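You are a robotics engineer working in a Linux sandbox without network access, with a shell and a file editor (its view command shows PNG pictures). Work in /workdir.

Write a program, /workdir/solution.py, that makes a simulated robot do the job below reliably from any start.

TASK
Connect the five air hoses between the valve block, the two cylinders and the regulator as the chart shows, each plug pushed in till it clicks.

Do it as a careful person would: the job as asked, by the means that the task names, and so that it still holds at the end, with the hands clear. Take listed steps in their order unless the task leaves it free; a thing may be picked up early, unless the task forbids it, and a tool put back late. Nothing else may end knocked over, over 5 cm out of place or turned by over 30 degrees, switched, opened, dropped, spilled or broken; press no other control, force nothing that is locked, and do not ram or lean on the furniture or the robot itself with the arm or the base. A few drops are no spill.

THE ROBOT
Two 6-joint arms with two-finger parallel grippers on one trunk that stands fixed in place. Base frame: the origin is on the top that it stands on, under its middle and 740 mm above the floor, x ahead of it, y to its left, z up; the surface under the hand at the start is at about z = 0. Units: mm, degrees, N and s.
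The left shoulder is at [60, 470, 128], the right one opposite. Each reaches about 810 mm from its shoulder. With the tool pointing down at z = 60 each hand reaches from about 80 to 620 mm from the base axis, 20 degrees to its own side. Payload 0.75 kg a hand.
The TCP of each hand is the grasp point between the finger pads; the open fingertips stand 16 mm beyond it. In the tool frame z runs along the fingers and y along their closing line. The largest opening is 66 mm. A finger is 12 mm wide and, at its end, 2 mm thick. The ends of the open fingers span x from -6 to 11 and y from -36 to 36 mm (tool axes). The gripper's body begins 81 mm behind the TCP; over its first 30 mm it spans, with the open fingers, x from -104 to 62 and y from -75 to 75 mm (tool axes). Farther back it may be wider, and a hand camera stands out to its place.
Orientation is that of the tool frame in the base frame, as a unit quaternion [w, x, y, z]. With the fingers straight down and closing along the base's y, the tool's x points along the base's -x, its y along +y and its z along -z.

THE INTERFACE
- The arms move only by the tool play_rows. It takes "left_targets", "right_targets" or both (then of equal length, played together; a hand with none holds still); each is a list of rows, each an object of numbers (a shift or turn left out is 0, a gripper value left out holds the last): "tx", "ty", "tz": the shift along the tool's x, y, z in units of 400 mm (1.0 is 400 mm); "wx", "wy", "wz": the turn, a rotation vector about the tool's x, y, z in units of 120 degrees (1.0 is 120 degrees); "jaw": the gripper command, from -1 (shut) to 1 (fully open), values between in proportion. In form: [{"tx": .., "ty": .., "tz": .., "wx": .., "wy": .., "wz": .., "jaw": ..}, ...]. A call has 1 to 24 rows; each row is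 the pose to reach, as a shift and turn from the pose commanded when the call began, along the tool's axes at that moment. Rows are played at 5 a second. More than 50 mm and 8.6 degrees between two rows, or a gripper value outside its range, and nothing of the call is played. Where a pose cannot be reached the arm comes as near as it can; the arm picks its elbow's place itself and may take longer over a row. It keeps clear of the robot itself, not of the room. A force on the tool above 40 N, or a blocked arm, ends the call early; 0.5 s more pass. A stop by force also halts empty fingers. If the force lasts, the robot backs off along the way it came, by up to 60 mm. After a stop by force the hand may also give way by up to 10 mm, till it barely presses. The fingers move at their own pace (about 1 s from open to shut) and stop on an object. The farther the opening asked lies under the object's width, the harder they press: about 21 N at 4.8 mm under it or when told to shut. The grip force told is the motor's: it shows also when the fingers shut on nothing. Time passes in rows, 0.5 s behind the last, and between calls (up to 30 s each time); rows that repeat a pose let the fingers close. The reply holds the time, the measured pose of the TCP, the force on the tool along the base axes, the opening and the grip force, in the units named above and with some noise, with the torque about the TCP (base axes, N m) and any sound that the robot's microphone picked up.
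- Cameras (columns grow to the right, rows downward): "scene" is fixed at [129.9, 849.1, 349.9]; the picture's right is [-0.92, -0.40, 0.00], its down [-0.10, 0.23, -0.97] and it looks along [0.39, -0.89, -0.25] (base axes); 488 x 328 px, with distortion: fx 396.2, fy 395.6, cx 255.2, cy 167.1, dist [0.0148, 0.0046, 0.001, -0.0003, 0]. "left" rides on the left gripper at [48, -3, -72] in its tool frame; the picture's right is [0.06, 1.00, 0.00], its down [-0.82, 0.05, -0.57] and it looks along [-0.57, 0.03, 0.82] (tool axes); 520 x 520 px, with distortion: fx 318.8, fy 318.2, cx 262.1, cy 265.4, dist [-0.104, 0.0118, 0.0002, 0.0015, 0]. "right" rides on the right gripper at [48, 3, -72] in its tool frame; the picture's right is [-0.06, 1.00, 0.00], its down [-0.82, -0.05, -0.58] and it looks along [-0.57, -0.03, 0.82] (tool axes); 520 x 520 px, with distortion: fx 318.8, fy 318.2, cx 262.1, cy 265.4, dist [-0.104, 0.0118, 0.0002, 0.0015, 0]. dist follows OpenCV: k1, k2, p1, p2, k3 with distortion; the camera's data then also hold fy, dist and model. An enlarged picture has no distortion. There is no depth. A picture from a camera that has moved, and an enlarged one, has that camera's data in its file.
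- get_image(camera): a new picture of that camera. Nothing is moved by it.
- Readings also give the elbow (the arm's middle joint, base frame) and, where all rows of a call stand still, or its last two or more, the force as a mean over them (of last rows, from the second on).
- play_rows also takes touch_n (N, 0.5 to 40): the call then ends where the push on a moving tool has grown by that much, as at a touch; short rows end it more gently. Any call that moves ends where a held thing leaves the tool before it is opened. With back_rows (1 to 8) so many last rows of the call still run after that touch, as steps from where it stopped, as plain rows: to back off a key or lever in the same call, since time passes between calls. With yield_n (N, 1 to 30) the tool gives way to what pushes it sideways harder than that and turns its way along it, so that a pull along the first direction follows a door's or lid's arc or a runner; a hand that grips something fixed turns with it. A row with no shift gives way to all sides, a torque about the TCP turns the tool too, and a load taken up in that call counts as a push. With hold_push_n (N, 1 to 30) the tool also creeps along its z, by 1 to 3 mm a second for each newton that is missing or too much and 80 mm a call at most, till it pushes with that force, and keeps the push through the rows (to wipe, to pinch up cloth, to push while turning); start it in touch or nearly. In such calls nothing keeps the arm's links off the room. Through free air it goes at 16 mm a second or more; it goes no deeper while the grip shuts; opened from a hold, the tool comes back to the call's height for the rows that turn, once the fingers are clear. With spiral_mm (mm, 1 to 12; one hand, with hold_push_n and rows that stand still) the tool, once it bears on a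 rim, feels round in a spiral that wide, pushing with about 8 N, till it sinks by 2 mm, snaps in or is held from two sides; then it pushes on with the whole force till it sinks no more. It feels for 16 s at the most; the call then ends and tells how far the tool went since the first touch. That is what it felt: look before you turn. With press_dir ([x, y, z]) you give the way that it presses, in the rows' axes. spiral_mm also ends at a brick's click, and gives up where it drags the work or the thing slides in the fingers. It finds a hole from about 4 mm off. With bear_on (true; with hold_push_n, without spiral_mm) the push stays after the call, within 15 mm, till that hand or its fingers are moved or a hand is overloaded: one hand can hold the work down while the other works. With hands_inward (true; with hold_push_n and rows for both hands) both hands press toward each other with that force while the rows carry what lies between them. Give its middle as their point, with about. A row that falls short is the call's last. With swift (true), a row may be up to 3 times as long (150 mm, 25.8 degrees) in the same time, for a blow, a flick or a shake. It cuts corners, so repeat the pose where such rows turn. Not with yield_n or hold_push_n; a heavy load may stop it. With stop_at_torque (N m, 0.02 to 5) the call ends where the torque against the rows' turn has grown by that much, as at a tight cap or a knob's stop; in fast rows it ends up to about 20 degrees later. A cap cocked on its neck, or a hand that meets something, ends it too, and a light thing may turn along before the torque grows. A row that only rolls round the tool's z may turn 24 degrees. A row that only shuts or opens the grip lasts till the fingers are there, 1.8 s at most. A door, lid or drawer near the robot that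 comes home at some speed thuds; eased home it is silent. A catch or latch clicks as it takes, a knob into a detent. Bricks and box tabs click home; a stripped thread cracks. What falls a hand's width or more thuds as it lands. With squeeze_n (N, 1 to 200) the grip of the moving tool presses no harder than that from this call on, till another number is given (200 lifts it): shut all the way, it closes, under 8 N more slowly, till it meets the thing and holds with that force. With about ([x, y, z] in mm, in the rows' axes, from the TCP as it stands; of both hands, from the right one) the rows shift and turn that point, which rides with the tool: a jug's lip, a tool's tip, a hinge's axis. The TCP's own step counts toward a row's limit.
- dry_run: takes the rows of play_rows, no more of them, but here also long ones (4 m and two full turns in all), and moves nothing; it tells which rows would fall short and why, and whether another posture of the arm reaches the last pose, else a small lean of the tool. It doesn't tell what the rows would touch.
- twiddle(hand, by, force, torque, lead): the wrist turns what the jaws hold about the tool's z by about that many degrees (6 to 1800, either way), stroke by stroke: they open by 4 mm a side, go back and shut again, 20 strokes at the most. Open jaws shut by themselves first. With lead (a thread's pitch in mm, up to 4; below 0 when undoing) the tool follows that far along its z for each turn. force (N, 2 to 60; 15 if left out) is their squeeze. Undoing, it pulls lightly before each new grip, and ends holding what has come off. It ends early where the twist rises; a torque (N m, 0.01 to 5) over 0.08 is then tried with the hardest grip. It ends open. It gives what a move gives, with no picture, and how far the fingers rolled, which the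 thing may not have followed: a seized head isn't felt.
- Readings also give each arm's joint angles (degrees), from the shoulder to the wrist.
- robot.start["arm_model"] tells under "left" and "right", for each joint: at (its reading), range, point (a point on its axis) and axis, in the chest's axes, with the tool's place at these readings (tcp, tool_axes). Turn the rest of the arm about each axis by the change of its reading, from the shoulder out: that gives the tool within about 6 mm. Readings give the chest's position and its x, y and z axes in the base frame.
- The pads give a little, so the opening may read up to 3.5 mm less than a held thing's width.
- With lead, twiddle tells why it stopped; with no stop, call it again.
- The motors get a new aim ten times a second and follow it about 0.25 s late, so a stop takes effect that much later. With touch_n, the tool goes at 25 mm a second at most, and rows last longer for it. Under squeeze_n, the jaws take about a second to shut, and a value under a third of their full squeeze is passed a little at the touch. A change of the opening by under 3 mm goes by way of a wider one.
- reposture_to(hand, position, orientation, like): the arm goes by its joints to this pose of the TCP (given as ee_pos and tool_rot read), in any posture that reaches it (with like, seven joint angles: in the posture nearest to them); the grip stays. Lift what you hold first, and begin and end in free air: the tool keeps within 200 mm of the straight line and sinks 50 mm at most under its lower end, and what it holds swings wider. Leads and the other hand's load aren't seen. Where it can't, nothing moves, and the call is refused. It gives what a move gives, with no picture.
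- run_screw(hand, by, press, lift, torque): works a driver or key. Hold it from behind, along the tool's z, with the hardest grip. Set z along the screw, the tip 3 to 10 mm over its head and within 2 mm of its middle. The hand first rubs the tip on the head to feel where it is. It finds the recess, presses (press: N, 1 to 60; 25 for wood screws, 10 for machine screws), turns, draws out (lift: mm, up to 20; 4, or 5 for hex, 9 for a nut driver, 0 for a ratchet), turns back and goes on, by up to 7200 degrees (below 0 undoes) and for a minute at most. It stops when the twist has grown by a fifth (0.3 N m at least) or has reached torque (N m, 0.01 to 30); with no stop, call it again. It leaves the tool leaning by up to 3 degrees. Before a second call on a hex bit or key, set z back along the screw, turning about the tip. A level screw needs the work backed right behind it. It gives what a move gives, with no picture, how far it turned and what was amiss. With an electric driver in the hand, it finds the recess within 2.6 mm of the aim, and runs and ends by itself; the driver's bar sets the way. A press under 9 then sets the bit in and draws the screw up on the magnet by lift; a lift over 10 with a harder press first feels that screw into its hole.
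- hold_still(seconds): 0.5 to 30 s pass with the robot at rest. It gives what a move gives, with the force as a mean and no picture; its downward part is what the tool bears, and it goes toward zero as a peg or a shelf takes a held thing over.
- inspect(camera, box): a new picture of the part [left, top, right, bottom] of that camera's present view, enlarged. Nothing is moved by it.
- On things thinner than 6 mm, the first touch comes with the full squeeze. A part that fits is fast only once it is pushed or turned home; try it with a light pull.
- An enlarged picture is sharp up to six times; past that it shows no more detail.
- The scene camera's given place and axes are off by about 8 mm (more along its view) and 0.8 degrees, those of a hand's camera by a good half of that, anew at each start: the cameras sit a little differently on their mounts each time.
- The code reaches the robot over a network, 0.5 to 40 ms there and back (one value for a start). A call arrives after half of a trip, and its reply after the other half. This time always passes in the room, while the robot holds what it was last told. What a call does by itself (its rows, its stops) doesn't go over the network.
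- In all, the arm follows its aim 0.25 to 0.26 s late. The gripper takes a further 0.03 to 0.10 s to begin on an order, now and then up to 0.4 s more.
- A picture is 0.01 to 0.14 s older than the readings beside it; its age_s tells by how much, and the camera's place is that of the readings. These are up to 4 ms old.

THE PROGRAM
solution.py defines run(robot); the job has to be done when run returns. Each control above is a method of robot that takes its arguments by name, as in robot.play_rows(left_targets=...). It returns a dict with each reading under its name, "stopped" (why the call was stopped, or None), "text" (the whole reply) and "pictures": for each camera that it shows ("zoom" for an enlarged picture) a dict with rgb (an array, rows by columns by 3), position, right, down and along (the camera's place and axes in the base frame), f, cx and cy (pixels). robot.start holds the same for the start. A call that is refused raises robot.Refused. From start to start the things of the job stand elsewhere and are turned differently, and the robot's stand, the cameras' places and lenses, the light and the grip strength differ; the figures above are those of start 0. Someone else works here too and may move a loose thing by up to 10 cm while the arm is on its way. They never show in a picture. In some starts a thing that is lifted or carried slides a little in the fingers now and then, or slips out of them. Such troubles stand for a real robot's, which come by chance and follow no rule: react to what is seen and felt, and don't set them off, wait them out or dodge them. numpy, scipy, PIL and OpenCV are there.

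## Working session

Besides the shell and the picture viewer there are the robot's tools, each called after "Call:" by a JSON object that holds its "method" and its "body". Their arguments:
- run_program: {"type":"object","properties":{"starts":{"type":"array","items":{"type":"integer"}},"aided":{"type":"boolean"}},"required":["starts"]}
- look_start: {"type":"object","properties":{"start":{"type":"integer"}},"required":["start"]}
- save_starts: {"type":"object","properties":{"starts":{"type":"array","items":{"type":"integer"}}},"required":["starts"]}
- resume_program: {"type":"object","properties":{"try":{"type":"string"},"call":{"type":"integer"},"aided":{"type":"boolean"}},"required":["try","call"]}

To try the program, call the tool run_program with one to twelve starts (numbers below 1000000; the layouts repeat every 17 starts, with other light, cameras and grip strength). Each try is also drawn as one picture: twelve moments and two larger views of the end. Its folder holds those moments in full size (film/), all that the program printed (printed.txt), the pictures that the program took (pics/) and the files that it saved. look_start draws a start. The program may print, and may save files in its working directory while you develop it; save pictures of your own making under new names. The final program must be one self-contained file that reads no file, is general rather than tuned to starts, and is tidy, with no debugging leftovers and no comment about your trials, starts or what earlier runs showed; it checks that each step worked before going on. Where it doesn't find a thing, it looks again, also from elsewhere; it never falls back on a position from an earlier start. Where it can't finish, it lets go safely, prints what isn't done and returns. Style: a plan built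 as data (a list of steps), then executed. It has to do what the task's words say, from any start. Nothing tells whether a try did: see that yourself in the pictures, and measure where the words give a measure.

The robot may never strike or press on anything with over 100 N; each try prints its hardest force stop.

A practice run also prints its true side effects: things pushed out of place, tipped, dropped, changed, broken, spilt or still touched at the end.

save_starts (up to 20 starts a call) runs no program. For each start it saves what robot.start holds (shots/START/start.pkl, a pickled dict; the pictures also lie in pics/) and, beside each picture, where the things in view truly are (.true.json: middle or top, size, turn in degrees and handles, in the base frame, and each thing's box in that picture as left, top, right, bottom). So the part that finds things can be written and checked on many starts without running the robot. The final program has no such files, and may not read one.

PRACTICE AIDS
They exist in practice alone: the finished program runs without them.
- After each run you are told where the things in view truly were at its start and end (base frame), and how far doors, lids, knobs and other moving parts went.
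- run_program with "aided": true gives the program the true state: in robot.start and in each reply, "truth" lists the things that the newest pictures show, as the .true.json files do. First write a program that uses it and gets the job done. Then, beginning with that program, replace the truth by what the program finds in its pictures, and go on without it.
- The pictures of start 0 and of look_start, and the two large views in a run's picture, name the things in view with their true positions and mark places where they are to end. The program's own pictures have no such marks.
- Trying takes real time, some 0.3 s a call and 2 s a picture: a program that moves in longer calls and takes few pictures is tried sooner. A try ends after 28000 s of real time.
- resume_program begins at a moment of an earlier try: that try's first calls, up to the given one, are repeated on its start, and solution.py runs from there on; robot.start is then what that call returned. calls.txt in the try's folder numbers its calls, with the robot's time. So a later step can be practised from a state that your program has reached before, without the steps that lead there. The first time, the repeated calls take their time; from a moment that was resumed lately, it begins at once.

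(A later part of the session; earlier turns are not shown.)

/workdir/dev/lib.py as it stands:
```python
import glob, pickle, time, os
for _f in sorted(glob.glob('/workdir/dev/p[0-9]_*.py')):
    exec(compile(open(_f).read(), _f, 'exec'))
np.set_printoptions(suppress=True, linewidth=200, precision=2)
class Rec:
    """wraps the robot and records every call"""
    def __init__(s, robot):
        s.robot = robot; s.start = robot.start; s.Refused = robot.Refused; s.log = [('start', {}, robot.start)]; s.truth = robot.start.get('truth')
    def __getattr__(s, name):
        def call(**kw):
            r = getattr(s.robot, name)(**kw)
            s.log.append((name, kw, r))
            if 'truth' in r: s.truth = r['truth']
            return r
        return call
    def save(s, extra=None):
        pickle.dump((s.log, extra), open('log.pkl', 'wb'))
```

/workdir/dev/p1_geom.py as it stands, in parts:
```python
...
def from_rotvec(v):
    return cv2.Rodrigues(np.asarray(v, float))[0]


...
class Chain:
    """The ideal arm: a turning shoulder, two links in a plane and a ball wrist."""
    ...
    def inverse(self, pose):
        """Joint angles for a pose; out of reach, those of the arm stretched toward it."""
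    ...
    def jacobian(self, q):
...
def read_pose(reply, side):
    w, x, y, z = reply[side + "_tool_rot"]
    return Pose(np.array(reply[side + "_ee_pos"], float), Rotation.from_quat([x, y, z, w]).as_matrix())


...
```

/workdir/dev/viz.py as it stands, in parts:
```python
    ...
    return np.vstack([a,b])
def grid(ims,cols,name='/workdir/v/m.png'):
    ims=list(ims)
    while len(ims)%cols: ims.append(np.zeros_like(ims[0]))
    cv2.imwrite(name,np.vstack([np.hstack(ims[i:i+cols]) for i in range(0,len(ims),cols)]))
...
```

```bash
cd /workdir; dev/tr.sh 016_start15 | cut -c1-220; cd dev; cat > t6.py <<'P'
import sys
from lib import *
ev=pickle.load(open(f'/workdir/runs/{sys.argv[1]}/events.pkl','rb'))
start=pickle.load(open(f'/workdir/runs/{sys.argv[1]}/log.pkl','rb'))[0]
ch={s:Chain(start,s) for s in SIDES}; C={s:read_pose(start,s) for s in SIDES}
import collections
cnt=collections.Counter()
for n,kw,extra,r in ev:
    for l in extra: cnt[''.join(c for c in l if not c.isdigit())[:110]]+=1
for k,v in cnt.most_common(20): print(v,k)
lo,hi=int(sys.argv[2]),int(sys.argv[3])
for n,kw,extra,r in ev:
    s=list(kw)[0].split('_')[0]; row=kw[s+'_targets'][-1]; c=C[s]
    C[s]=Pose(c.p+c.R@np.array([row[k] for k in('tx','ty','tz')])*400,c.R@from_rotvec(np.radians(120*np.array([row[k] for k in('wx','wy','wz')]))))
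    m=read_pose(r,s)
    if lo<=n<=hi: print(n,s[0],len(kw[s+'_targets']),'cmd',np.round(C[s].p),'d',np.round(m.p-C[s].p,1),'dq',np.round(np.degrees(ch[s].inverse(m)-ch[s].inverse(C[s])),1),'J',np.round(r[s+'_joint angles']),'F',np.round(r[s+'_force']),[e[:200] for e in extra if not e.startswith('played')])
P
python3 t6.py 016_start15 405 440 | cut -c1-330
```

```text
== 016_start15
calib share 0.95 [507.89  49.39   0.52] 
cross bla>gre@316 yel>red@390
plan P1+4 P2+3 F2+1 F1+2 OUT OUT+IN
P1r 4r P2r [202] gre 481,-54,8 34,-0 >3 R hose36 c0.0 p30 w5.2 [218] laid down 407,-74
[227] gre 431,-48,9 40,-1 >3 R  31:14.9 OK
F2l 1l F1l [399] red 468,216,7 -6,0 >2 L s c1.2 p40 !something keeps the fingers from the red plug
[428] red 470,202,9 -17,-0 >2 L hose36 c0.7 p25 w5.0 [444] laid down 394,195
[453] red 435,175,8 -28,-0 >2 L s c0.0 p25
Traceback (most recent call last):
RuntimeError: development limit
186 right joints allow a turn about the tool's z of: [., -.]
185 left joints allow a turn about the tool's z of: [., -.]
7 heard: snap
405 l 2 cmd [447. 203.  35.] d [-5.1 -2.2  1.8] dq [-0.6 -0.6  0.3 -1.5  0.3  1. ] J [ 44.  16.   0. 119. -67.  24.  93.] F [-6.  4.  4.] ["left joints allow a turn about the tool's z of: [270.0, -80.0]"]
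406 l 2 cmd [447. 205.  34.] d [-4.5 -4.7  3.1] dq [-0.8 -0.6  0.1 -1.1  0.   0.5] J [ 44.  16.   0. 119. -68.  23.  94.] F [-3.  1.  3.] ["left joints allow a turn about the tool's z of: [270.0, -80.0]"]
407 l 2 cmd [448. 208.  34.] d [-4.1 -6.7  3.3] dq [-0.9 -0.5  0.1  0.1 -0.2 -0.6] J [ 44.  16.   0. 119. -68.  24.  94.] F [-3. -0.  3.] ["left joints allow a turn about the tool's z of: [270.0, -80.0]"]
408 l 1 cmd [448. 208.  34.] d [-6.4 -9.8  3.2] dq [-1.3 -0.5  0.  -0.5 -0.2  0.6] J [ 45.  16.   0. 119. -68.  24.  93.] F [-4.  0.  2.] ["left joints allow a turn about the tool's z of: [270.0, -80.0]"]
409 l 2 cmd [453. 206.  29.] d [ -9.9 -10.8   2.9] dq [-1.7 -0.7  0.4 -0.7 -0.2  0.3] J [ 44.  17.   0. 118. -69.  23.  94.] F [-9.  2.  6.] ["left joints allow a turn about the tool's z of: [270.0, -80.0]"]
410 l 2 cmd [459. 207.  23.] d [-12.6 -13.3   3.7] dq [-2.  -1.   0.8 -0.5 -0.5  0. ] J [ 44.  18.   0. 118. -70.  22.  96.] F [-14.   2.   9.] ["left joints allow a turn about the tool's z of: [270.0, -80.0]"]
411 l 2 cmd [464. 208.  17.] d [-14.6 -15.5   4.8] dq [-2.5 -1.2  0.9 -0.3 -0.3 -0.9] J [ 44.  20.   0. 117. -72.  22.  98.] F [-18.   5.  10.] ["left joints allow a turn about the tool's z of: [270.0, -80.0]"]
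412 l 2 cmd [464. 207.  16.] d [-13.3 -15.9   5.4] dq [-2.5 -1.   0.5 -0.7  0.2 -1. ] J [ 44.  20.   0. 116. -71.  22.  97.] F [-17.   2.  11.] ["left joints allow a turn about the tool's z of: [270.0, -80.0]"]
413 l 2 cmd [462. 208.  18.] d [-11.9 -17.3   3.4] dq [-2.5 -0.5 -0.  -1.   0.1 -0.8] J [ 44.  20.   0. 117. -72.  22.  97.] F [-12.  -3.   9.] ["left joints allow a turn about the tool's z of: [270.0, -80.0]"]
414 l 2 cmd [462. 208.  18.] d [-11.9 -17.3   3.2] dq [-2.5 -0.5 -0.1 -1.1  0.2 -0.6] J [ 44.  20.   0. 117. -72.  22.  97.] F [-10.  -3.   8.] ["left joints allow a turn about the tool's z of: [270.0, -80.0]"]
415 l 2 cmd [461. 208.  17.] d [-11.6 -17.5   4. ] dq [-2.5 -0.5 -0.  -0.7  0.2 -1. ] J [ 44.  20.   0. 117. -72.  22.  97.] F [-10.  -3.   8.] ["left joints allow a turn about the tool's z of: [270.0, -80.0]"]
416 l 2 cmd [461. 208.  17.] d [-16.5 -25.2   4.3] dq [-3.6 -0.5 -0.1 -0.8  0.1 -0.5] J [ 45.  20.   0. 117. -72.  22.  96.] F [ 0. -2.  2.] ["left joints allow a turn about the tool's z of: [270.0, -80.0]"]
417 l 3 cmd [442. 209.  46.] d [ -4.2 -10.9  -5.5] dq [-1.1  1.1 -0.7 -0.7 -0.5  0.6] J [ 45.  16.   0. 119. -66.  24.  91.] F [  8. -10.  -6.] ["left joints allow a turn about the tool's z of: [260.0, -80.0]"]
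418 l 3 cmd [399. 215. 100.] d [-0.  -1.8 -4. ] dq [-0.1  0.6  0.1  0.7 -0.6 -1.2] J [ 49.   3.   0. 124. -56.  31.  83.] F [ 5. -6. -4.] ["left joints allow a turn about the tool's z of: [250.0, -90.0]"]
419 l 1 cmd [399. 215. 100.] d [-1.6  0.3 -4.9] dq [-0.1  0.5  0.2 -0.3  0.  -0.2] J [ 49.   3.   0. 124. -55.  32.  82.] F [ 3. -2. -3.] ["left joints allow a turn about the tool's z of: [250.0, -90.0]"]
420 l 11 cmd [454. 218. 158.] d [-1.9  1.3  1.2] dq [ 0.  -0.3  0.2 -0.   0.3  0.2] J [34. 21.  0. 74. -2. 84. 53.] F [-8.  6. -3.] ["left joints allow a turn about the tool's z of: [220.0, -120.0]"]
422 l 10 cmd [448. 204. 113.] d [-1.3 -1.7  1.8] dq [-0.  -0.1 -0.2 -0.5  0.3 -0. ] J [36. 23.  0. 80. -2. 76. 15.] F [ 2. -1.  2.] ["left joints allow a turn about the tool's z of: [190.0, -160.0]"]
423 l 2 cmd [457. 230. 119.] d [-0.8 -1.5 -6.7] dq [-0.   1.  -0.2 -0.4  0.2 -0.2] J [32. 22.  0. 82. -2. 75. 12.] F [11. -7. -0.] ["left joints allow a turn about the tool's z of: [180.0, -160.0]"]
425 l 3 cmd [438. 178. 111.] d [-2.4 -0.1 -0.2] dq [-0.1 -0.2  0.4 -0.2 -0.   0.2] J [39. 25.  0. 78. -2. 77. 18.] F [-8.  6. -0.] ["left joints allow a turn about the tool's z of: [190.0, -150.0]"]
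427 l 3 cmd [406. 220. 103.] d [-0.  -2.  -6.2] dq [-0.2  1.2 -0.6 -0.1  0.4 -0.2] J [37. 16.  0. 94. -2. 69. 16.] F [ 9. -6. -1.] ["left joints allow a turn about the tool's z of: [190.0, -160.0]"]
429 l 6 cmd [404. 210.  91.] d [ 1.1  0.  -3.8] dq [ 0.2  0.8 -0.6 -0.7  0.5  0.5] J [ 42.   6.   0. 115. -19.  36.  37.] F [ 7. -6. -1.] ["left joints allow a turn about the tool's z of: [210.0, -140.0]"]
431 l 1 cmd [404. 210.  91.] d [ 0.4  0.1 -2.9] dq [ 0.1  0.5 -0.2 -0.3  0.2  0.1] J [ 42.   6.   0. 115. -19.  35.  37.] F [ 5. -5. -1.] ["left joints allow a turn about the tool's z of: [210.0, -140.0]"]
432 l 3 cmd [416. 208.  61.] d [-5.2  0.3  1.4] dq [-0.5 -0.7  0.6 -0.1  0.5 -0.2] J [ 42.  10.   0. 115. -20.  32.  38.] F [-4.  4.  1.] ["left joints allow a turn about the tool's z of: [210.0, -130.0]"]
433 l 2 cmd [421. 206.  50.] d [-4.9  0.6  1.1] dq [-0.4 -0.7  0.6  0.1  0.5 -0.5] J [ 41.  12.   0. 115. -21.  30.  39.] F [-6.  4.  1.] ["left joints allow a turn about the tool's z of: [210.0, -130.0]"]
434 l 2 cmd [427. 204.  39.] d [-3.2 -0.5  2.4] dq [-0.3 -0.6  0.4 -0.3  0.2  0.1] J [ 41.  14.   0. 114. -21.  28.  38.] F [-2.  2.  2.] ["left joints allow a turn about the tool's z of: [210.0, -130.0]"]
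435 l 1 cmd [427. 204.  39.] d [-3.2 -0.7  2.3] dq [-0.2 -0.6  0.4 -0.8  0.1  0.5] J [ 40.  14.   0. 114. -21.  28.  38.] F [-3.  1.  2.] ["left joints allow a turn about the tool's z of: [210.0, -130.0]"]
436 l 2 cmd [430. 203.  32.] d [-3.6 -0.3  1.9] dq [-0.3 -0.6  0.3 -0.6  0.4  0.4] J [ 40.  15.   0. 114. -22.  28.  39.] F [-5.  4.  2.] ["left joints allow a turn about the tool's z of: [210.0, -130.0]"]
437 l 2 cmd [433. 202.  26.] d [-3.9 -0.8  2.5] dq [-0.3 -0.6  0.2 -0.8  0.6  0.6] J [ 40.  16.   0. 113. -22.  27.  39.] F [-4.  3.  3.] ["left joints allow a turn about the tool's z of: [210.0, -130.0]"]
438 l 2 cmd [436. 202.  19.] d [-4.  -0.7  2.3] dq [-0.3 -0.6  0.2 -0.9  0.7  0.8] J [ 40.  18.   0. 113. -23.  26.  39.] F [-5.  4.  3.] ["left joints allow a turn about the tool's z of: [210.0, -130.0]"]
439 l 2 cmd [436. 202.  19.] d [-2.7 -1.3  2.8] dq [-0.4 -0.6  0.3 -0.2  0.3 -0. ] J [ 40.  18.   0. 113. -23.  26.  40.] F [-2.  0.  2.] ["left joints allow a turn about the tool's z of: [210.0, -130.0]"]
440 l 10 cmd [388. 182.  19.] d [ 1.1 -1.2  5.4] dq [-0.1 -0.6 -0.2 -0.1  0.3  0. ] J [ 51.  16.   0. 117. -44.  31.  80.] F [0. 0. 3.] ["left joints allow a turn about the tool's z of: [250.0, -90.0]"]
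```

```bash
cd /workdir/dev; cat >> t6.py <<'P'
print(start['arm_model']['left']['range'])
C={s:read_pose(start,s) for s in SIDES}
for n,kw,extra,r in ev:
    s=list(kw)[0].split('_')[0]; row=kw[s+'_targets'][-1]; c=C[s]
    C[s]=Pose(c.p+c.R@np.array([row[k] for k in('tx','ty','tz')])*400,c.R@from_rotvec(np.radians(120*np.array([row[k] for k in('wx','wy','wz')]))))
    m=read_pose(r,s); q=ch[s].inverse(m); J=ch[s].jacobian(q)
    tau=J.T@np.r_[np.array(r[s+'_force'])/1000,r[s+'_moment']]
    if lo<=n<=hi: print('T',n,'dq',np.round(np.degrees(q-ch[s].inverse(C[s])),1),'tau',np.round(tau,1),'M',np.round(r[s+'_moment'],2),'w',r[s+'_grip_width'],r[s+'_finger_force'])
P
python3 t6.py 016_start15 398 420 | grep "^T\|^\[\[" | cut -c1-200; sed -n '398,420p' ../runs/016_start15/calls.txt | tr '\n' ';'; ls ../runs/016_start15/film
```

```text
[[-175.0, 175.0], [-104.0, 70.0], [0.0, 0.0], [2.0, 178.0], [-175.0, 175.0], [-105.0, 126.0], [-175.0, 175.0]]
T 398 dq [ 0.2  0.7 -0.1 -0.3  0.3  0.2] tau [-0.   0.4 -2.8  0.1 -2.   0. ] M [ 0.16  0.09 -0.03] w 66.0 0.0
T 400 dq [ 0.1 -0.6  0.6 -0.  -0.5 -0.1] tau [ 0.3 -0.   1.8 -0.2  0.6  0. ] M [-0.13 -0.03 -0.15] w 66.0 0.1
T 402 dq [ 0.  -0.3  0.2 -1.   0.   1. ] tau [ 0.2 -0.7  0.7 -0.2  0.6 -0.1] M [0.11 0.04 0.19] w 1.5 0.1
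T 403 dq [-0.2 -0.6  0.3 -1.3  0.3  1.1] tau [ 0.4 -0.7  1.6 -0.3  0.9 -0.1] M [0.12 0.02 0.18] w 1.5 0.1
T 404 dq [-0.4 -0.5  0.4 -0.8  0.2  0.5] tau [ 0.4 -0.5  1.8 -0.3  0.9 -0. ] M [0.14 0.01 0.18] w 1.5 0.0
T 405 dq [-0.6 -0.6  0.3 -1.5  0.3  1. ] tau [ 0.1 -1.2  1.5 -0.3  0.8 -0. ] M [0.16 0.01 0.19] w 1.5 0.0
T 406 dq [-0.8 -0.6  0.1 -1.1  0.   0.5] tau [-0.4 -1.   0.2 -0.2  0.3 -0.1] M [0.12 0.03 0.22] w 1.5 0.0
T 407 dq [-0.9 -0.5  0.1  0.1 -0.2 -0.6] tau [-1.  -1.3 -0.3 -0.2 -0.3 -0.1] M [-0.18  0.11 -0.01] w 1.2 0.1
T 408 dq [-1.3 -0.5  0.  -0.5 -0.2  0.6] tau [-0.9 -0.7  0.4 -0.  -0.1  0.1] M [-0.01  0.01 -0.1 ] w 25.7 0.0
T 409 dq [-1.7 -0.7  0.4 -0.7 -0.2  0.3] tau [-1.4 -2.   0.9 -0.3  0.4 -0.1] M [ 0.24 -0.08  0.33] w 25.6 0.1
T 410 dq [-2.  -1.   0.8 -0.5 -0.5  0. ] tau [-2.6 -2.8  1.5 -0.4  0.3 -0.1] M [ 0.28 -0.19  0.43] w 25.6 0.1
T 411 dq [-2.5 -1.2  0.9 -0.3 -0.3 -0.9] tau [-2.8 -3.1  2.7 -0.5  0.4 -0. ] M [ 0.15 -0.19  0.22] w 25.7 0.0
T 412 dq [-2.5 -1.   0.5 -0.7  0.2 -1. ] tau [-3.2 -3.9  1.5 -0.6  0.2 -0.2] M [ 0.18 -0.16  0.5 ] w 26.2 0.0
T 413 dq [-2.5 -0.5 -0.  -1.   0.1 -0.8] tau [-3.7 -3.3 -0.3 -0.4 -0.3 -0.3] M [ 0.32 -0.22  0.7 ] w 26.2 0.0
T 414 dq [-2.5 -0.5 -0.1 -1.1  0.2 -0.6] tau [-3.2 -3.2 -0.5 -0.3 -0.2 -0.3] M [ 0.34 -0.19  0.66] w 26.2 0.1
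T 415 dq [-2.5 -0.5 -0.  -0.7  0.2 -1. ] tau [-3.4 -3.1 -0.4 -0.3 -0.3 -0.2] M [ 0.3 -0.2  0.6] w 26.2 0.0
T 416 dq [-3.6 -0.5 -0.1 -0.8  0.1 -0.5] tau [-0.6 -0.9 -1.1  0.1 -0.2  0. ] M [0.17 0.01 0.13] w 37.0 0.0
T 417 dq [-1.1  1.1 -0.7 -0.7 -0.5  0.6] tau [-1.7  1.5 -2.7  0.4 -1.9  0.1] M [-0.15  0.05 -0.22] w 36.5 0.1
T 418 dq [-0.1  0.6  0.1  0.7 -0.6 -1.2] tau [-0.8  1.2 -1.4  0.2 -1.2  0. ] M [-0.13 -0.03 -0.12] w 37.2 0.1
T 419 dq [-0.1  0.5  0.2 -0.3  0.  -0.2] tau [-0.3  1.1 -0.2  0.  -0.6  0. ] M [-0.14 -0.06 -0.15] w 65.8 0.1
T 420 dq [ 0.  -0.3  0.2 -0.   0.3  0.2] tau [0.2 0.9 3.  0.1 1.8 0. ] M [-0.09 -0.23 -0.04] w 65.8 0.1
398 562.6 s play_rows;399 562.6 s get_image;400 569.5 s play_rows;401 569.5 s get_image;402 571.6 s play_rows;403 572.7 s play_rows;404 573.7 s play_rows;405 574.6 s play_rows;406 575.5 s play_rows;407 576.5 s play_rows;408 577.6 s play_rows;409 578.5 s play_rows;410 579.4 s play_rows;411 580.5 s play_rows;412 581.4 s play_rows;413 582.3 s play_rows;414 583.2 s play_rows;415 584.2 s play_rows;416 586.2 s play_rows;417 587.3 s play_rows;418 588.5 s play_rows;419 589.6 s play_rows;420 592.5 s play_rows;00_0s.png
01_22s.png
02_45s.png
03_69s.png
04_123s.png
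05_175s.png
06_235s.png
07_293s.png
08_362s.png
09_448s.png
10_551s.png
11_658s.png
```

```bash
cd /workdir; cp solution.py dev/stub.py; sed -n '408,442p' runs/015_start15/calls.txt | tr '\n' ';'; cat > solution.py <<'P'
import numpy as np
def show(r):
    print(' | '.join(l for l in r['text'].split('\n') if not l.startswith(('right_','chest'))))
def run(robot):
    show(robot.start)
    show(robot.play_rows(left_targets=[{}]*3))
    show(robot.play_rows(left_targets=[{'tz':-0.1},{'tz':-0.2},{'tz':-0.2}]))
    show(robot.play_rows(left_targets=[{}]*3))
    r=robot.reposture_to(hand='left',position=[400,210,120],orientation=[0,0,1,0]); show(r)
    show(robot.play_rows(left_targets=[{}]*3))
    show(robot.reposture_to(hand='left',position=[400,210,120],orientation=[0,0,1,0],like=r['left_joint angles']))
    show(robot.play_rows(left_targets=[{'tx':0.05}]*3))
P
```

```text
408 577.6 s play_rows;409 578.5 s play_rows;410 579.4 s play_rows;411 580.6 s play_rows;412 581.5 s play_rows;413 582.4 s play_rows;414 583.4 s play_rows;415 584.3 s play_rows;416 585.2 s play_rows;417 586.1 s play_rows;418 587.1 s play_rows;419 588.9 s play_rows;420 590.0 s play_rows;421 591.1 s play_rows;422 592.3 s play_rows;423 595.1 s play_rows;424 595.1 s get_image;425 598.5 s play_rows;426 599.4 s play_rows;427 599.4 s get_image;428 600.8 s play_rows;429 600.8 s get_image;430 602.2 s play_rows;431 602.2 s get_image;432 607.5 s play_rows;433 607.6 s get_image;434 609.4 s play_rows;435 610.5 s play_rows;436 611.4 s play_rows;437 612.4 s play_rows;438 613.3 s play_rows;439 614.2 s play_rows;440 615.1 s play_rows;441 616.1 s play_rows;442 617.0 s play_rows;
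```

Call:
{"method": "resume_program", "body": {"try": "015_start15", "call": 419}}

```text
start 15: the program ran to its end; ended at 596 s after 7 calls; force stops 0; side effects: none; picture: runs/017_start15/film.png
truly, at the start (base frame, mm): red air hose middle [326.0, 220.0, 4.0]; red hose plug middle [433.0, 295.0, 9.0], turned -77.0 degrees; red hose plug middle [463.0, 216.0, 9.0], turned -73.0 degrees; yellow air hose middle [333.0, 206.0, 9.0]; yellow hose plug middle [435.0, 135.0, 9.0], turned -144.0 degrees; yellow hose plug middle [399.0, 86.0, 9.0], turned -138.0 degrees; green air hose middle [272.0, -54.0, 4.0]; green hose plug middle [403.0, -24.0, 9.0], turned -95.0 degrees; green hose plug middle [395.0, -107.0, 9.0], turned -95.0 degrees; black air hose middle [368.0, -70.0, 11.0]; black hose plug middle [501.0, -91.0, 9.0], turned -119.0 degrees; black hose plug middle [460.0, -164.0, 8.0], turned -119.0 degrees; blue air hose middle [242.0, -307.0, 4.0]; blue hose plug middle [368.0, -261.0, 9.0], turned -88.0 degrees; blue hose plug middle [371.0, -345.0, 9.0], turned -88.0 degrees; hose chart middle [692.0, 5.0, 197.0], turned -91.0 degrees
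truly, at the end (base frame, mm): red air hose middle [365.0, 279.0, 14.0]; red hose plug middle [496.0, 315.0, 45.0], turned -90.0 degrees; red hose plug middle [481.0, 201.0, 9.0], turned -106.0 degrees; yellow air hose middle [370.0, 185.0, 24.0]; yellow hose plug middle [495.0, 226.0, 45.0], turned -92.0 degrees; yellow hose plug middle [496.0, 145.0, 45.0], turned -90.0 degrees; green air hose middle [376.0, -179.0, 18.0]; green hose plug middle [487.0, -47.0, 9.0], turned -55.0 degrees; green hose plug middle [496.0, -270.0, 45.0], turned -90.0 degrees; black air hose middle [375.0, -95.0, 26.0]; black hose plug middle [496.0, -170.0, 45.0], turned -90.0 degrees; blue air hose middle [242.0, -307.0, 4.0]; blue hose plug middle [368.0, -261.0, 9.0], turned -88.0 degrees; blue hose plug middle [371.0, -345.0, 9.0], turned -88.0 degrees; hose chart middle [692.0, 5.0, 197.0], turned -91.0 degrees
left_moment: [0.12, 0.01, -0.09] | left_grip_width: 36.5 | left_finger_force: 0.0 | left_joint angles: [45.2, 20.0, 0.0, 116.0, -70.4, 23.2, 94.8] | left_elbow: [172.5, 357.5, 393.5] | left joints allow a turn about the tool's z of: [270.0, -80.0]
time_s: 590.4 | left_ee_pos: [407.5, 219.3, 67.1] | left_tool_rot: [0.348, 0.088, 0.933, -0.029] | left_force: [5.6, -4.9, -3.6] | left_moment: [-0.15, -0.02, -0.12] | left_grip_width: 36.4 | left_finger_force: 0.0 | left_joint angles: [46.1, 6.6, 0.0, 125.5, -61.7, 26.0, 87.2] | left_elbow: [123.6, 404.7, 418.9] | left joints allow a turn about the tool's z of: [260.0, -90.0]
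time_s: 591.5 | left_ee_pos: [407.3, 219.5, 67.1] | left_tool_rot: [0.347, 0.088, 0.933, -0.028] | left_force: [5.1, -4.6, -4.0] | left_mean force: [5.63, -5.05, -4.2] | left_moment: [-0.13, -0.02, -0.16] | left_grip_width: 36.4 | left_finger_force: 0.0 | left_joint angles: [46.1, 6.5, 0.0, 125.6, -61.6, 26.0, 87.2] | left_elbow: [123.6, 404.7, 418.9] | left joints allow a turn about the tool's z of: [260.0, -90.0]
time_s: 593.5 | left_ee_pos: [397.2, 212.0, 113.1] | left_tool_rot: [-0.004, 0.001, 1.0, 0.005] | left_force: [-6.7, 5.3, -1.9] | left_moment: [-0.1, -0.19, 0.0] | left_grip_width: 36.4 | left_finger_force: 0.1 | left_joint angles: [37.5, 16.1, 0.0, 90.8, -0.2, 74.0, 37.4] | left_elbow: [169.7, 386.6, 401.9]
time_s: 594.6 | left_ee_pos: [397.2, 211.8, 113.2] | left_tool_rot: [-0.005, 0.001, 1.0, 0.005] | left_force: [-6.4, 5.3, -2.0] | left_mean force: [-7.01, 5.03, -1.82] | left_moment: [-0.05, -0.2, 0.0] | left_grip_width: 36.4 | left_finger_force: 0.0 | left_joint angles: [37.5, 16.1, 0.0, 90.7, -0.1, 74.0, 37.4] | left_elbow: [169.7, 386.6, 401.9] | left joints allow a turn about the tool's z of: [210.0, -130.0]
time_s: 595.3 | left_ee_pos: [397.3, 211.8, 113.2] | left_tool_rot: [-0.005, 0.001, 1.0, 0.005] | left_force: [-6.8, 3.0, -1.0] | left_moment: [-0.09, -0.2, 0.01] | left_grip_width: 36.4 | left_finger_force: 0.1 | left_joint angles: [37.5, 16.1, 0.0, 90.7, -0.1, 74.0, 37.4] | left_elbow: [169.6, 381.9, 397.1]
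time_s: 596.4 | left_ee_pos: [379.8, 211.7, 107.5] | left_tool_rot: [-0.011, 0.002, 1.0, 0.01] | left_force: [8.6, -5.7, -0.3] | left_mean force: [8.28, -5.98, -0.26] | left_moment: [0.19, 0.13, -0.05] | left_grip_width: 36.4 | left_finger_force: 0.0 | left_joint angles: [38.9, 14.6, 0.0, 94.1, -0.1, 73.1, 38.7] | left_elbow: [165.0, 387.4, 404.0] | left joints allow a turn about the tool's z of: [210.0, -130.0]
```

```bash
cd /workdir; head -2 runs/017_start15/printed.txt | cut -c1-900; sed -n 382,392p runs/015_start15/trace.txt | cut -c1-250;  sed -n 365,381p runs/015_start15/trace.txt | cut -c1-200
```

```text
time_s: 588.2 | left_ee_pos: [447.5, 184.5, 23.0] | left_tool_rot: [0.35, 0.098, 0.931, -0.029] | left_force: [-0.6, -0.1, 1.9] | left_mean force: [-0.42, -1.46, 1.78] | left_moment: [0.1, 0.04, -0.06] | left_grip_width: 36.5 | left_finger_force: 0.0 | left_joint angles: [45.2, 20.0, 0.0, 116.0, -70.4, 23.2, 94.8] | left_elbow: [171.1, 357.6, 386.0] | left hand out of reach, approached as far as the arm can: row 1 (row 1: the arm can't take that pose from this posture; short by 0.0 mm and 4.0 degrees) | left joints allow a turn about the tool's z of: [270.0, -80.0]
time_s: 589.3 | left_ee_pos: [447.7, 184.4, 23.3] | left_tool_rot: [0.351, 0.099, 0.931, -0.03] | left_force: [-1.1, -2.2, 1.9] | left_mean force: [-0.78, -0.96, 1.51] | left_moment: [0.12, 0.01, -0.09] | left_grip_width: 36.5 | left_finger_force: 0.0 | left_joint angles: [45.2, 20.0, 0.0, 116.0, -70.4, 23.2, 94.8] | left_elbow: [172.5, 357.5, 393.5] | left joints allow a turn about the tool's z of: [270.0, -80.0]
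A view is left out: stopped in row 9 (right hand): the force on the tool passed its limit at 48 N (the readings are from after the stop); the commanded pose is now the measured one
  [870] seated red depth 13.4 share 0.86 true [496.0, 315.0, 45.0] 0 tilt 91
  [872] seated yellow depth 12.0 share 0.75 true [495.0, 225.0, 45.0] -1 tilt 91
  [874] seated yellow depth 14.1 share 0.77 true [496.0, 145.0, 45.0] 0 tilt 91
# [876] seated green depth 11.2 share 0.91 true [495.0, 45.0, 44.0] 1 tilt 92
# [878] seated green depth 11.3 share 0.91 true [495.0, 45.0, 44.0] 1 tilt 92
# [880] seated green depth 11.5 share 0.91 true [495.0, 45.0, 44.0] 1 tilt 92
The green plug is not home in port 3.
    [889] crept [-15.4, 3.9, 0.6] [-11.5, 7.9, -5.7] [-12.3, 6.6, -5.9] [-11.3, 7.3, -6.0] [-12.2, 7.3, -6.6] [-11.0, 7.8, -6.0] bias [0.8, 1.0, -1.0, -1.3, 1.5, -0.1]
    [897] crept [-11.0, 8.0, -5.7] [-13.0, 7.5, -5.7] [-15.2, 5.6, -5.7] [-14.8, 5.4, -5.9] [-13.8, 4.5, -5.6] [-13.4, 4.5, -5.7] [-13.4, 4.5, -5.8] bias [0.8, 1.0, -1.0, -1.5, 1.5, 0.1]
Setback: something keeps the fingers from the green plug
    [832] crept [-2.5, 0.2, -0.9] [-1.9, -0.8, -0.5] bias [-0.1, 0.2, -0.4, -0.2, 0.1, 0.1]
    [838] crept [-1.9, 0.2, 0.9] [0.6, 0.7, 0.1] [1.6, 0.2, 0.7] [1.2, 0.2, 0.4] [0.7, 0.2, 0.1] bias [-0.1, 0.2, -0.1, -0.1, 0.0, -0.2]
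  [838] before shut err [0.7, 0.2, 0.1] [0.1, -0.2, 0.2] F [3.2, 2.4, -2.4] w 26.2 z 20.0
  [839] shut err [0.5, 0.1, 0.1] [0.1, -0.2, 0.1] F [3.9, 2.3, 0.0] w 15.4 30.0
  [844] held [2.0, 0.8, 12.9] 25.2 was [1.3, 0.5, 12.8] 24.8 share 0.95 room blue [458.6, -59.4, 41.3] [0.2, -0.7] true [457.0, -62.0, 42.0] -1 tilt 89
  lined up IN roll 6.0 elbow 64 bench [508.87  48.18   0.48]
    [853] crept [2.3, -5.2, -3.3] [2.1, -3.2, -1.8] [3.0, -3.9, -0.7] [1.0, -1.8, -1.1] [1.4, -2.8, -1.7] [2.1, -1.2, -0.6] [0.2, -1.2, -1.3] [2.1, -0.8, -0.1] [0.4, 0.0, -1.7] bias [0.8, -0.5, 0.1, -
    [855] crept [0.0, -1.6, 0.9] [-1.2, 0.4, -0.3] bias [0.8, -0.4, -0.1, -0.2, -0.7, 0.3]
    [856] press 6.0 depth 4.4 err [-0.4, 0.6, -0.4] [-0.4, -0.4, 0.0] F [-8.2, -8.0, -1.8] w 15.3
    [857] press 12.0 depth 7.2 err [0.6, 0.4, -0.7] [-0.5, -0.8, 0.2] F [-15.2, -14.5, -3.4] w 15.3
    [858] press 17.0 depth 8.6 err [-0.7, 0.6, -0.6] [-0.6, -0.7, 0.4] F [-15.8, -14.3, -3.0] w 15.3
    [859] press 22.0 depth 10.4 err [-0.4, 1.1, -0.8] [-0.8, -0.9, 0.3] F [-23.8, -21.2, -3.1] w 15.3
      [860] heard snap stopped None
    [860] press 27.0 depth 13.7 err [1.0, 0.9, -0.7] [-0.8, -1.3, 0.5] F [-20.8, -16.8, -5.1] w 15.3
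    [861] press 12.0 depth 13.9 err [-1.5, 0.5, -0.5] [-0.4, -0.4, 0.3] F [-18.2, -16.9, -1.5] w 15.3
The blue plug clicked into port IN.
      [867] heard None stopped stopped in row 9 (right hand): the force on the tool passed its limit at 48 N (the readings are from after the stop); the commanded pose is now the measured one
```

```bash
cd /workdir; cp dev/stub.py solution.py; cd dev; cat plot.py; cat > t7.py <<'P'
import sys
from lib import *
rows=[]
for run_ in sys.argv[1:]:
    ev=pickle.load(open(f'/workdir/runs/{run_}/events.pkl','rb'))
    start=pickle.load(open(f'/workdir/runs/{run_}/log.pkl','rb'))[0]
    ch={s:Chain(start,s) for s in SIDES}; C={s:read_pose(start,s) for s in SIDES}
    for n,kw,extra,r in ev:
        s=list(kw)[0].split('_')[0]; row=kw[s+'_targets'][-1]; c=C[s]
        C[s]=Pose(c.p+c.R@np.array([row[k] for k in('tx','ty','tz')])*400,c.R@from_rotvec(np.radians(120*np.array([row[k] for k in('wx','wy','wz')]))))
        m=read_pose(r,s); q=ch[s].inverse(m); J=ch[s].jacobian(q)
        tau=J.T@np.r_[np.array(r[s+'_force'])/1000,r[s+'_moment']]
        rows.append(np.r_[s=='left',np.degrees(q-ch[s].inverse(C[s])),tau,r[s+'_finger_force']>5])
A=np.array(rows)
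im=np.full((800,1200,3),255,np.uint8)
for j in range(6):
    ox,oy=200+400*(j%3),200+400*(j//3); sy=(15 if j<3 else 50); sx=50
    cv2.line(im,(ox-190,oy),(ox+190,oy),(0,0,0)); cv2.line(im,(ox,oy-190),(ox,oy+190),(0,0,0))
    for k in range(-3,4): cv2.line(im,(ox+sx*k,oy-4),(ox+sx*k,oy+4),(0,0,0))
    cv2.putText(im,f'q{j} x:1deg/tick y:{50/sy:.1f}Nm/50px',(ox-190,oy-180),0,0.45,(0,0,0))
    for a in A: cv2.circle(im,(int(ox+sx*a[1+j]),int(oy-sy*a[7+j])),2,((255,0,0) if a[0] else (0,0,255)) if not a[13] else ((0,160,0) if a[0] else (200,0,200)),-1)
cv2.imwrite('/workdir/v/m.png',im)
P
python3 t7.py 016_start15; ls /workdir/v | head -3
```

```text
import numpy as np, cv2
def plot(series,W=500,H=300,title=''):
    im=np.full((H,W,3),255,np.uint8); X=np.concatenate([s[0] for s in series]); Y=np.concatenate([s[1] for s in series])
    x0,x1,y0,y1=X.min(),X.max(),Y.min(),Y.max(); x1+=1e-9; y1+=1e-9
    cols=[(200,0,0),(0,0,220),(0,150,0),(0,140,220),(160,0,160),(0,0,0)]
    for (x,y),c in zip(series,cols*5):
        P=np.c_[40+(np.array(x)-x0)/(x1-x0)*(W-50),H-20-(np.array(y)-y0)/(y1-y0)*(H-40)].astype(np.int32)
        cv2.polylines(im,[P],False,c,1,cv2.LINE_AA)
        for p in P: cv2.circle(im,tuple(p.tolist()),2,c,-1)
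    cv2.putText(im,title,(60,13),0,.45,(0,0,0),1)
    for v,pos in[(y1,(0,24)),(y0,(0,H-20)),(x0,(40,H-4)),(x1,(W-50,H-4))]: cv2.putText(im,f'{v:.2f}',pos,0,.38,(0,0,0),1)
    return im
all0.png
all1.png
all2.png
```

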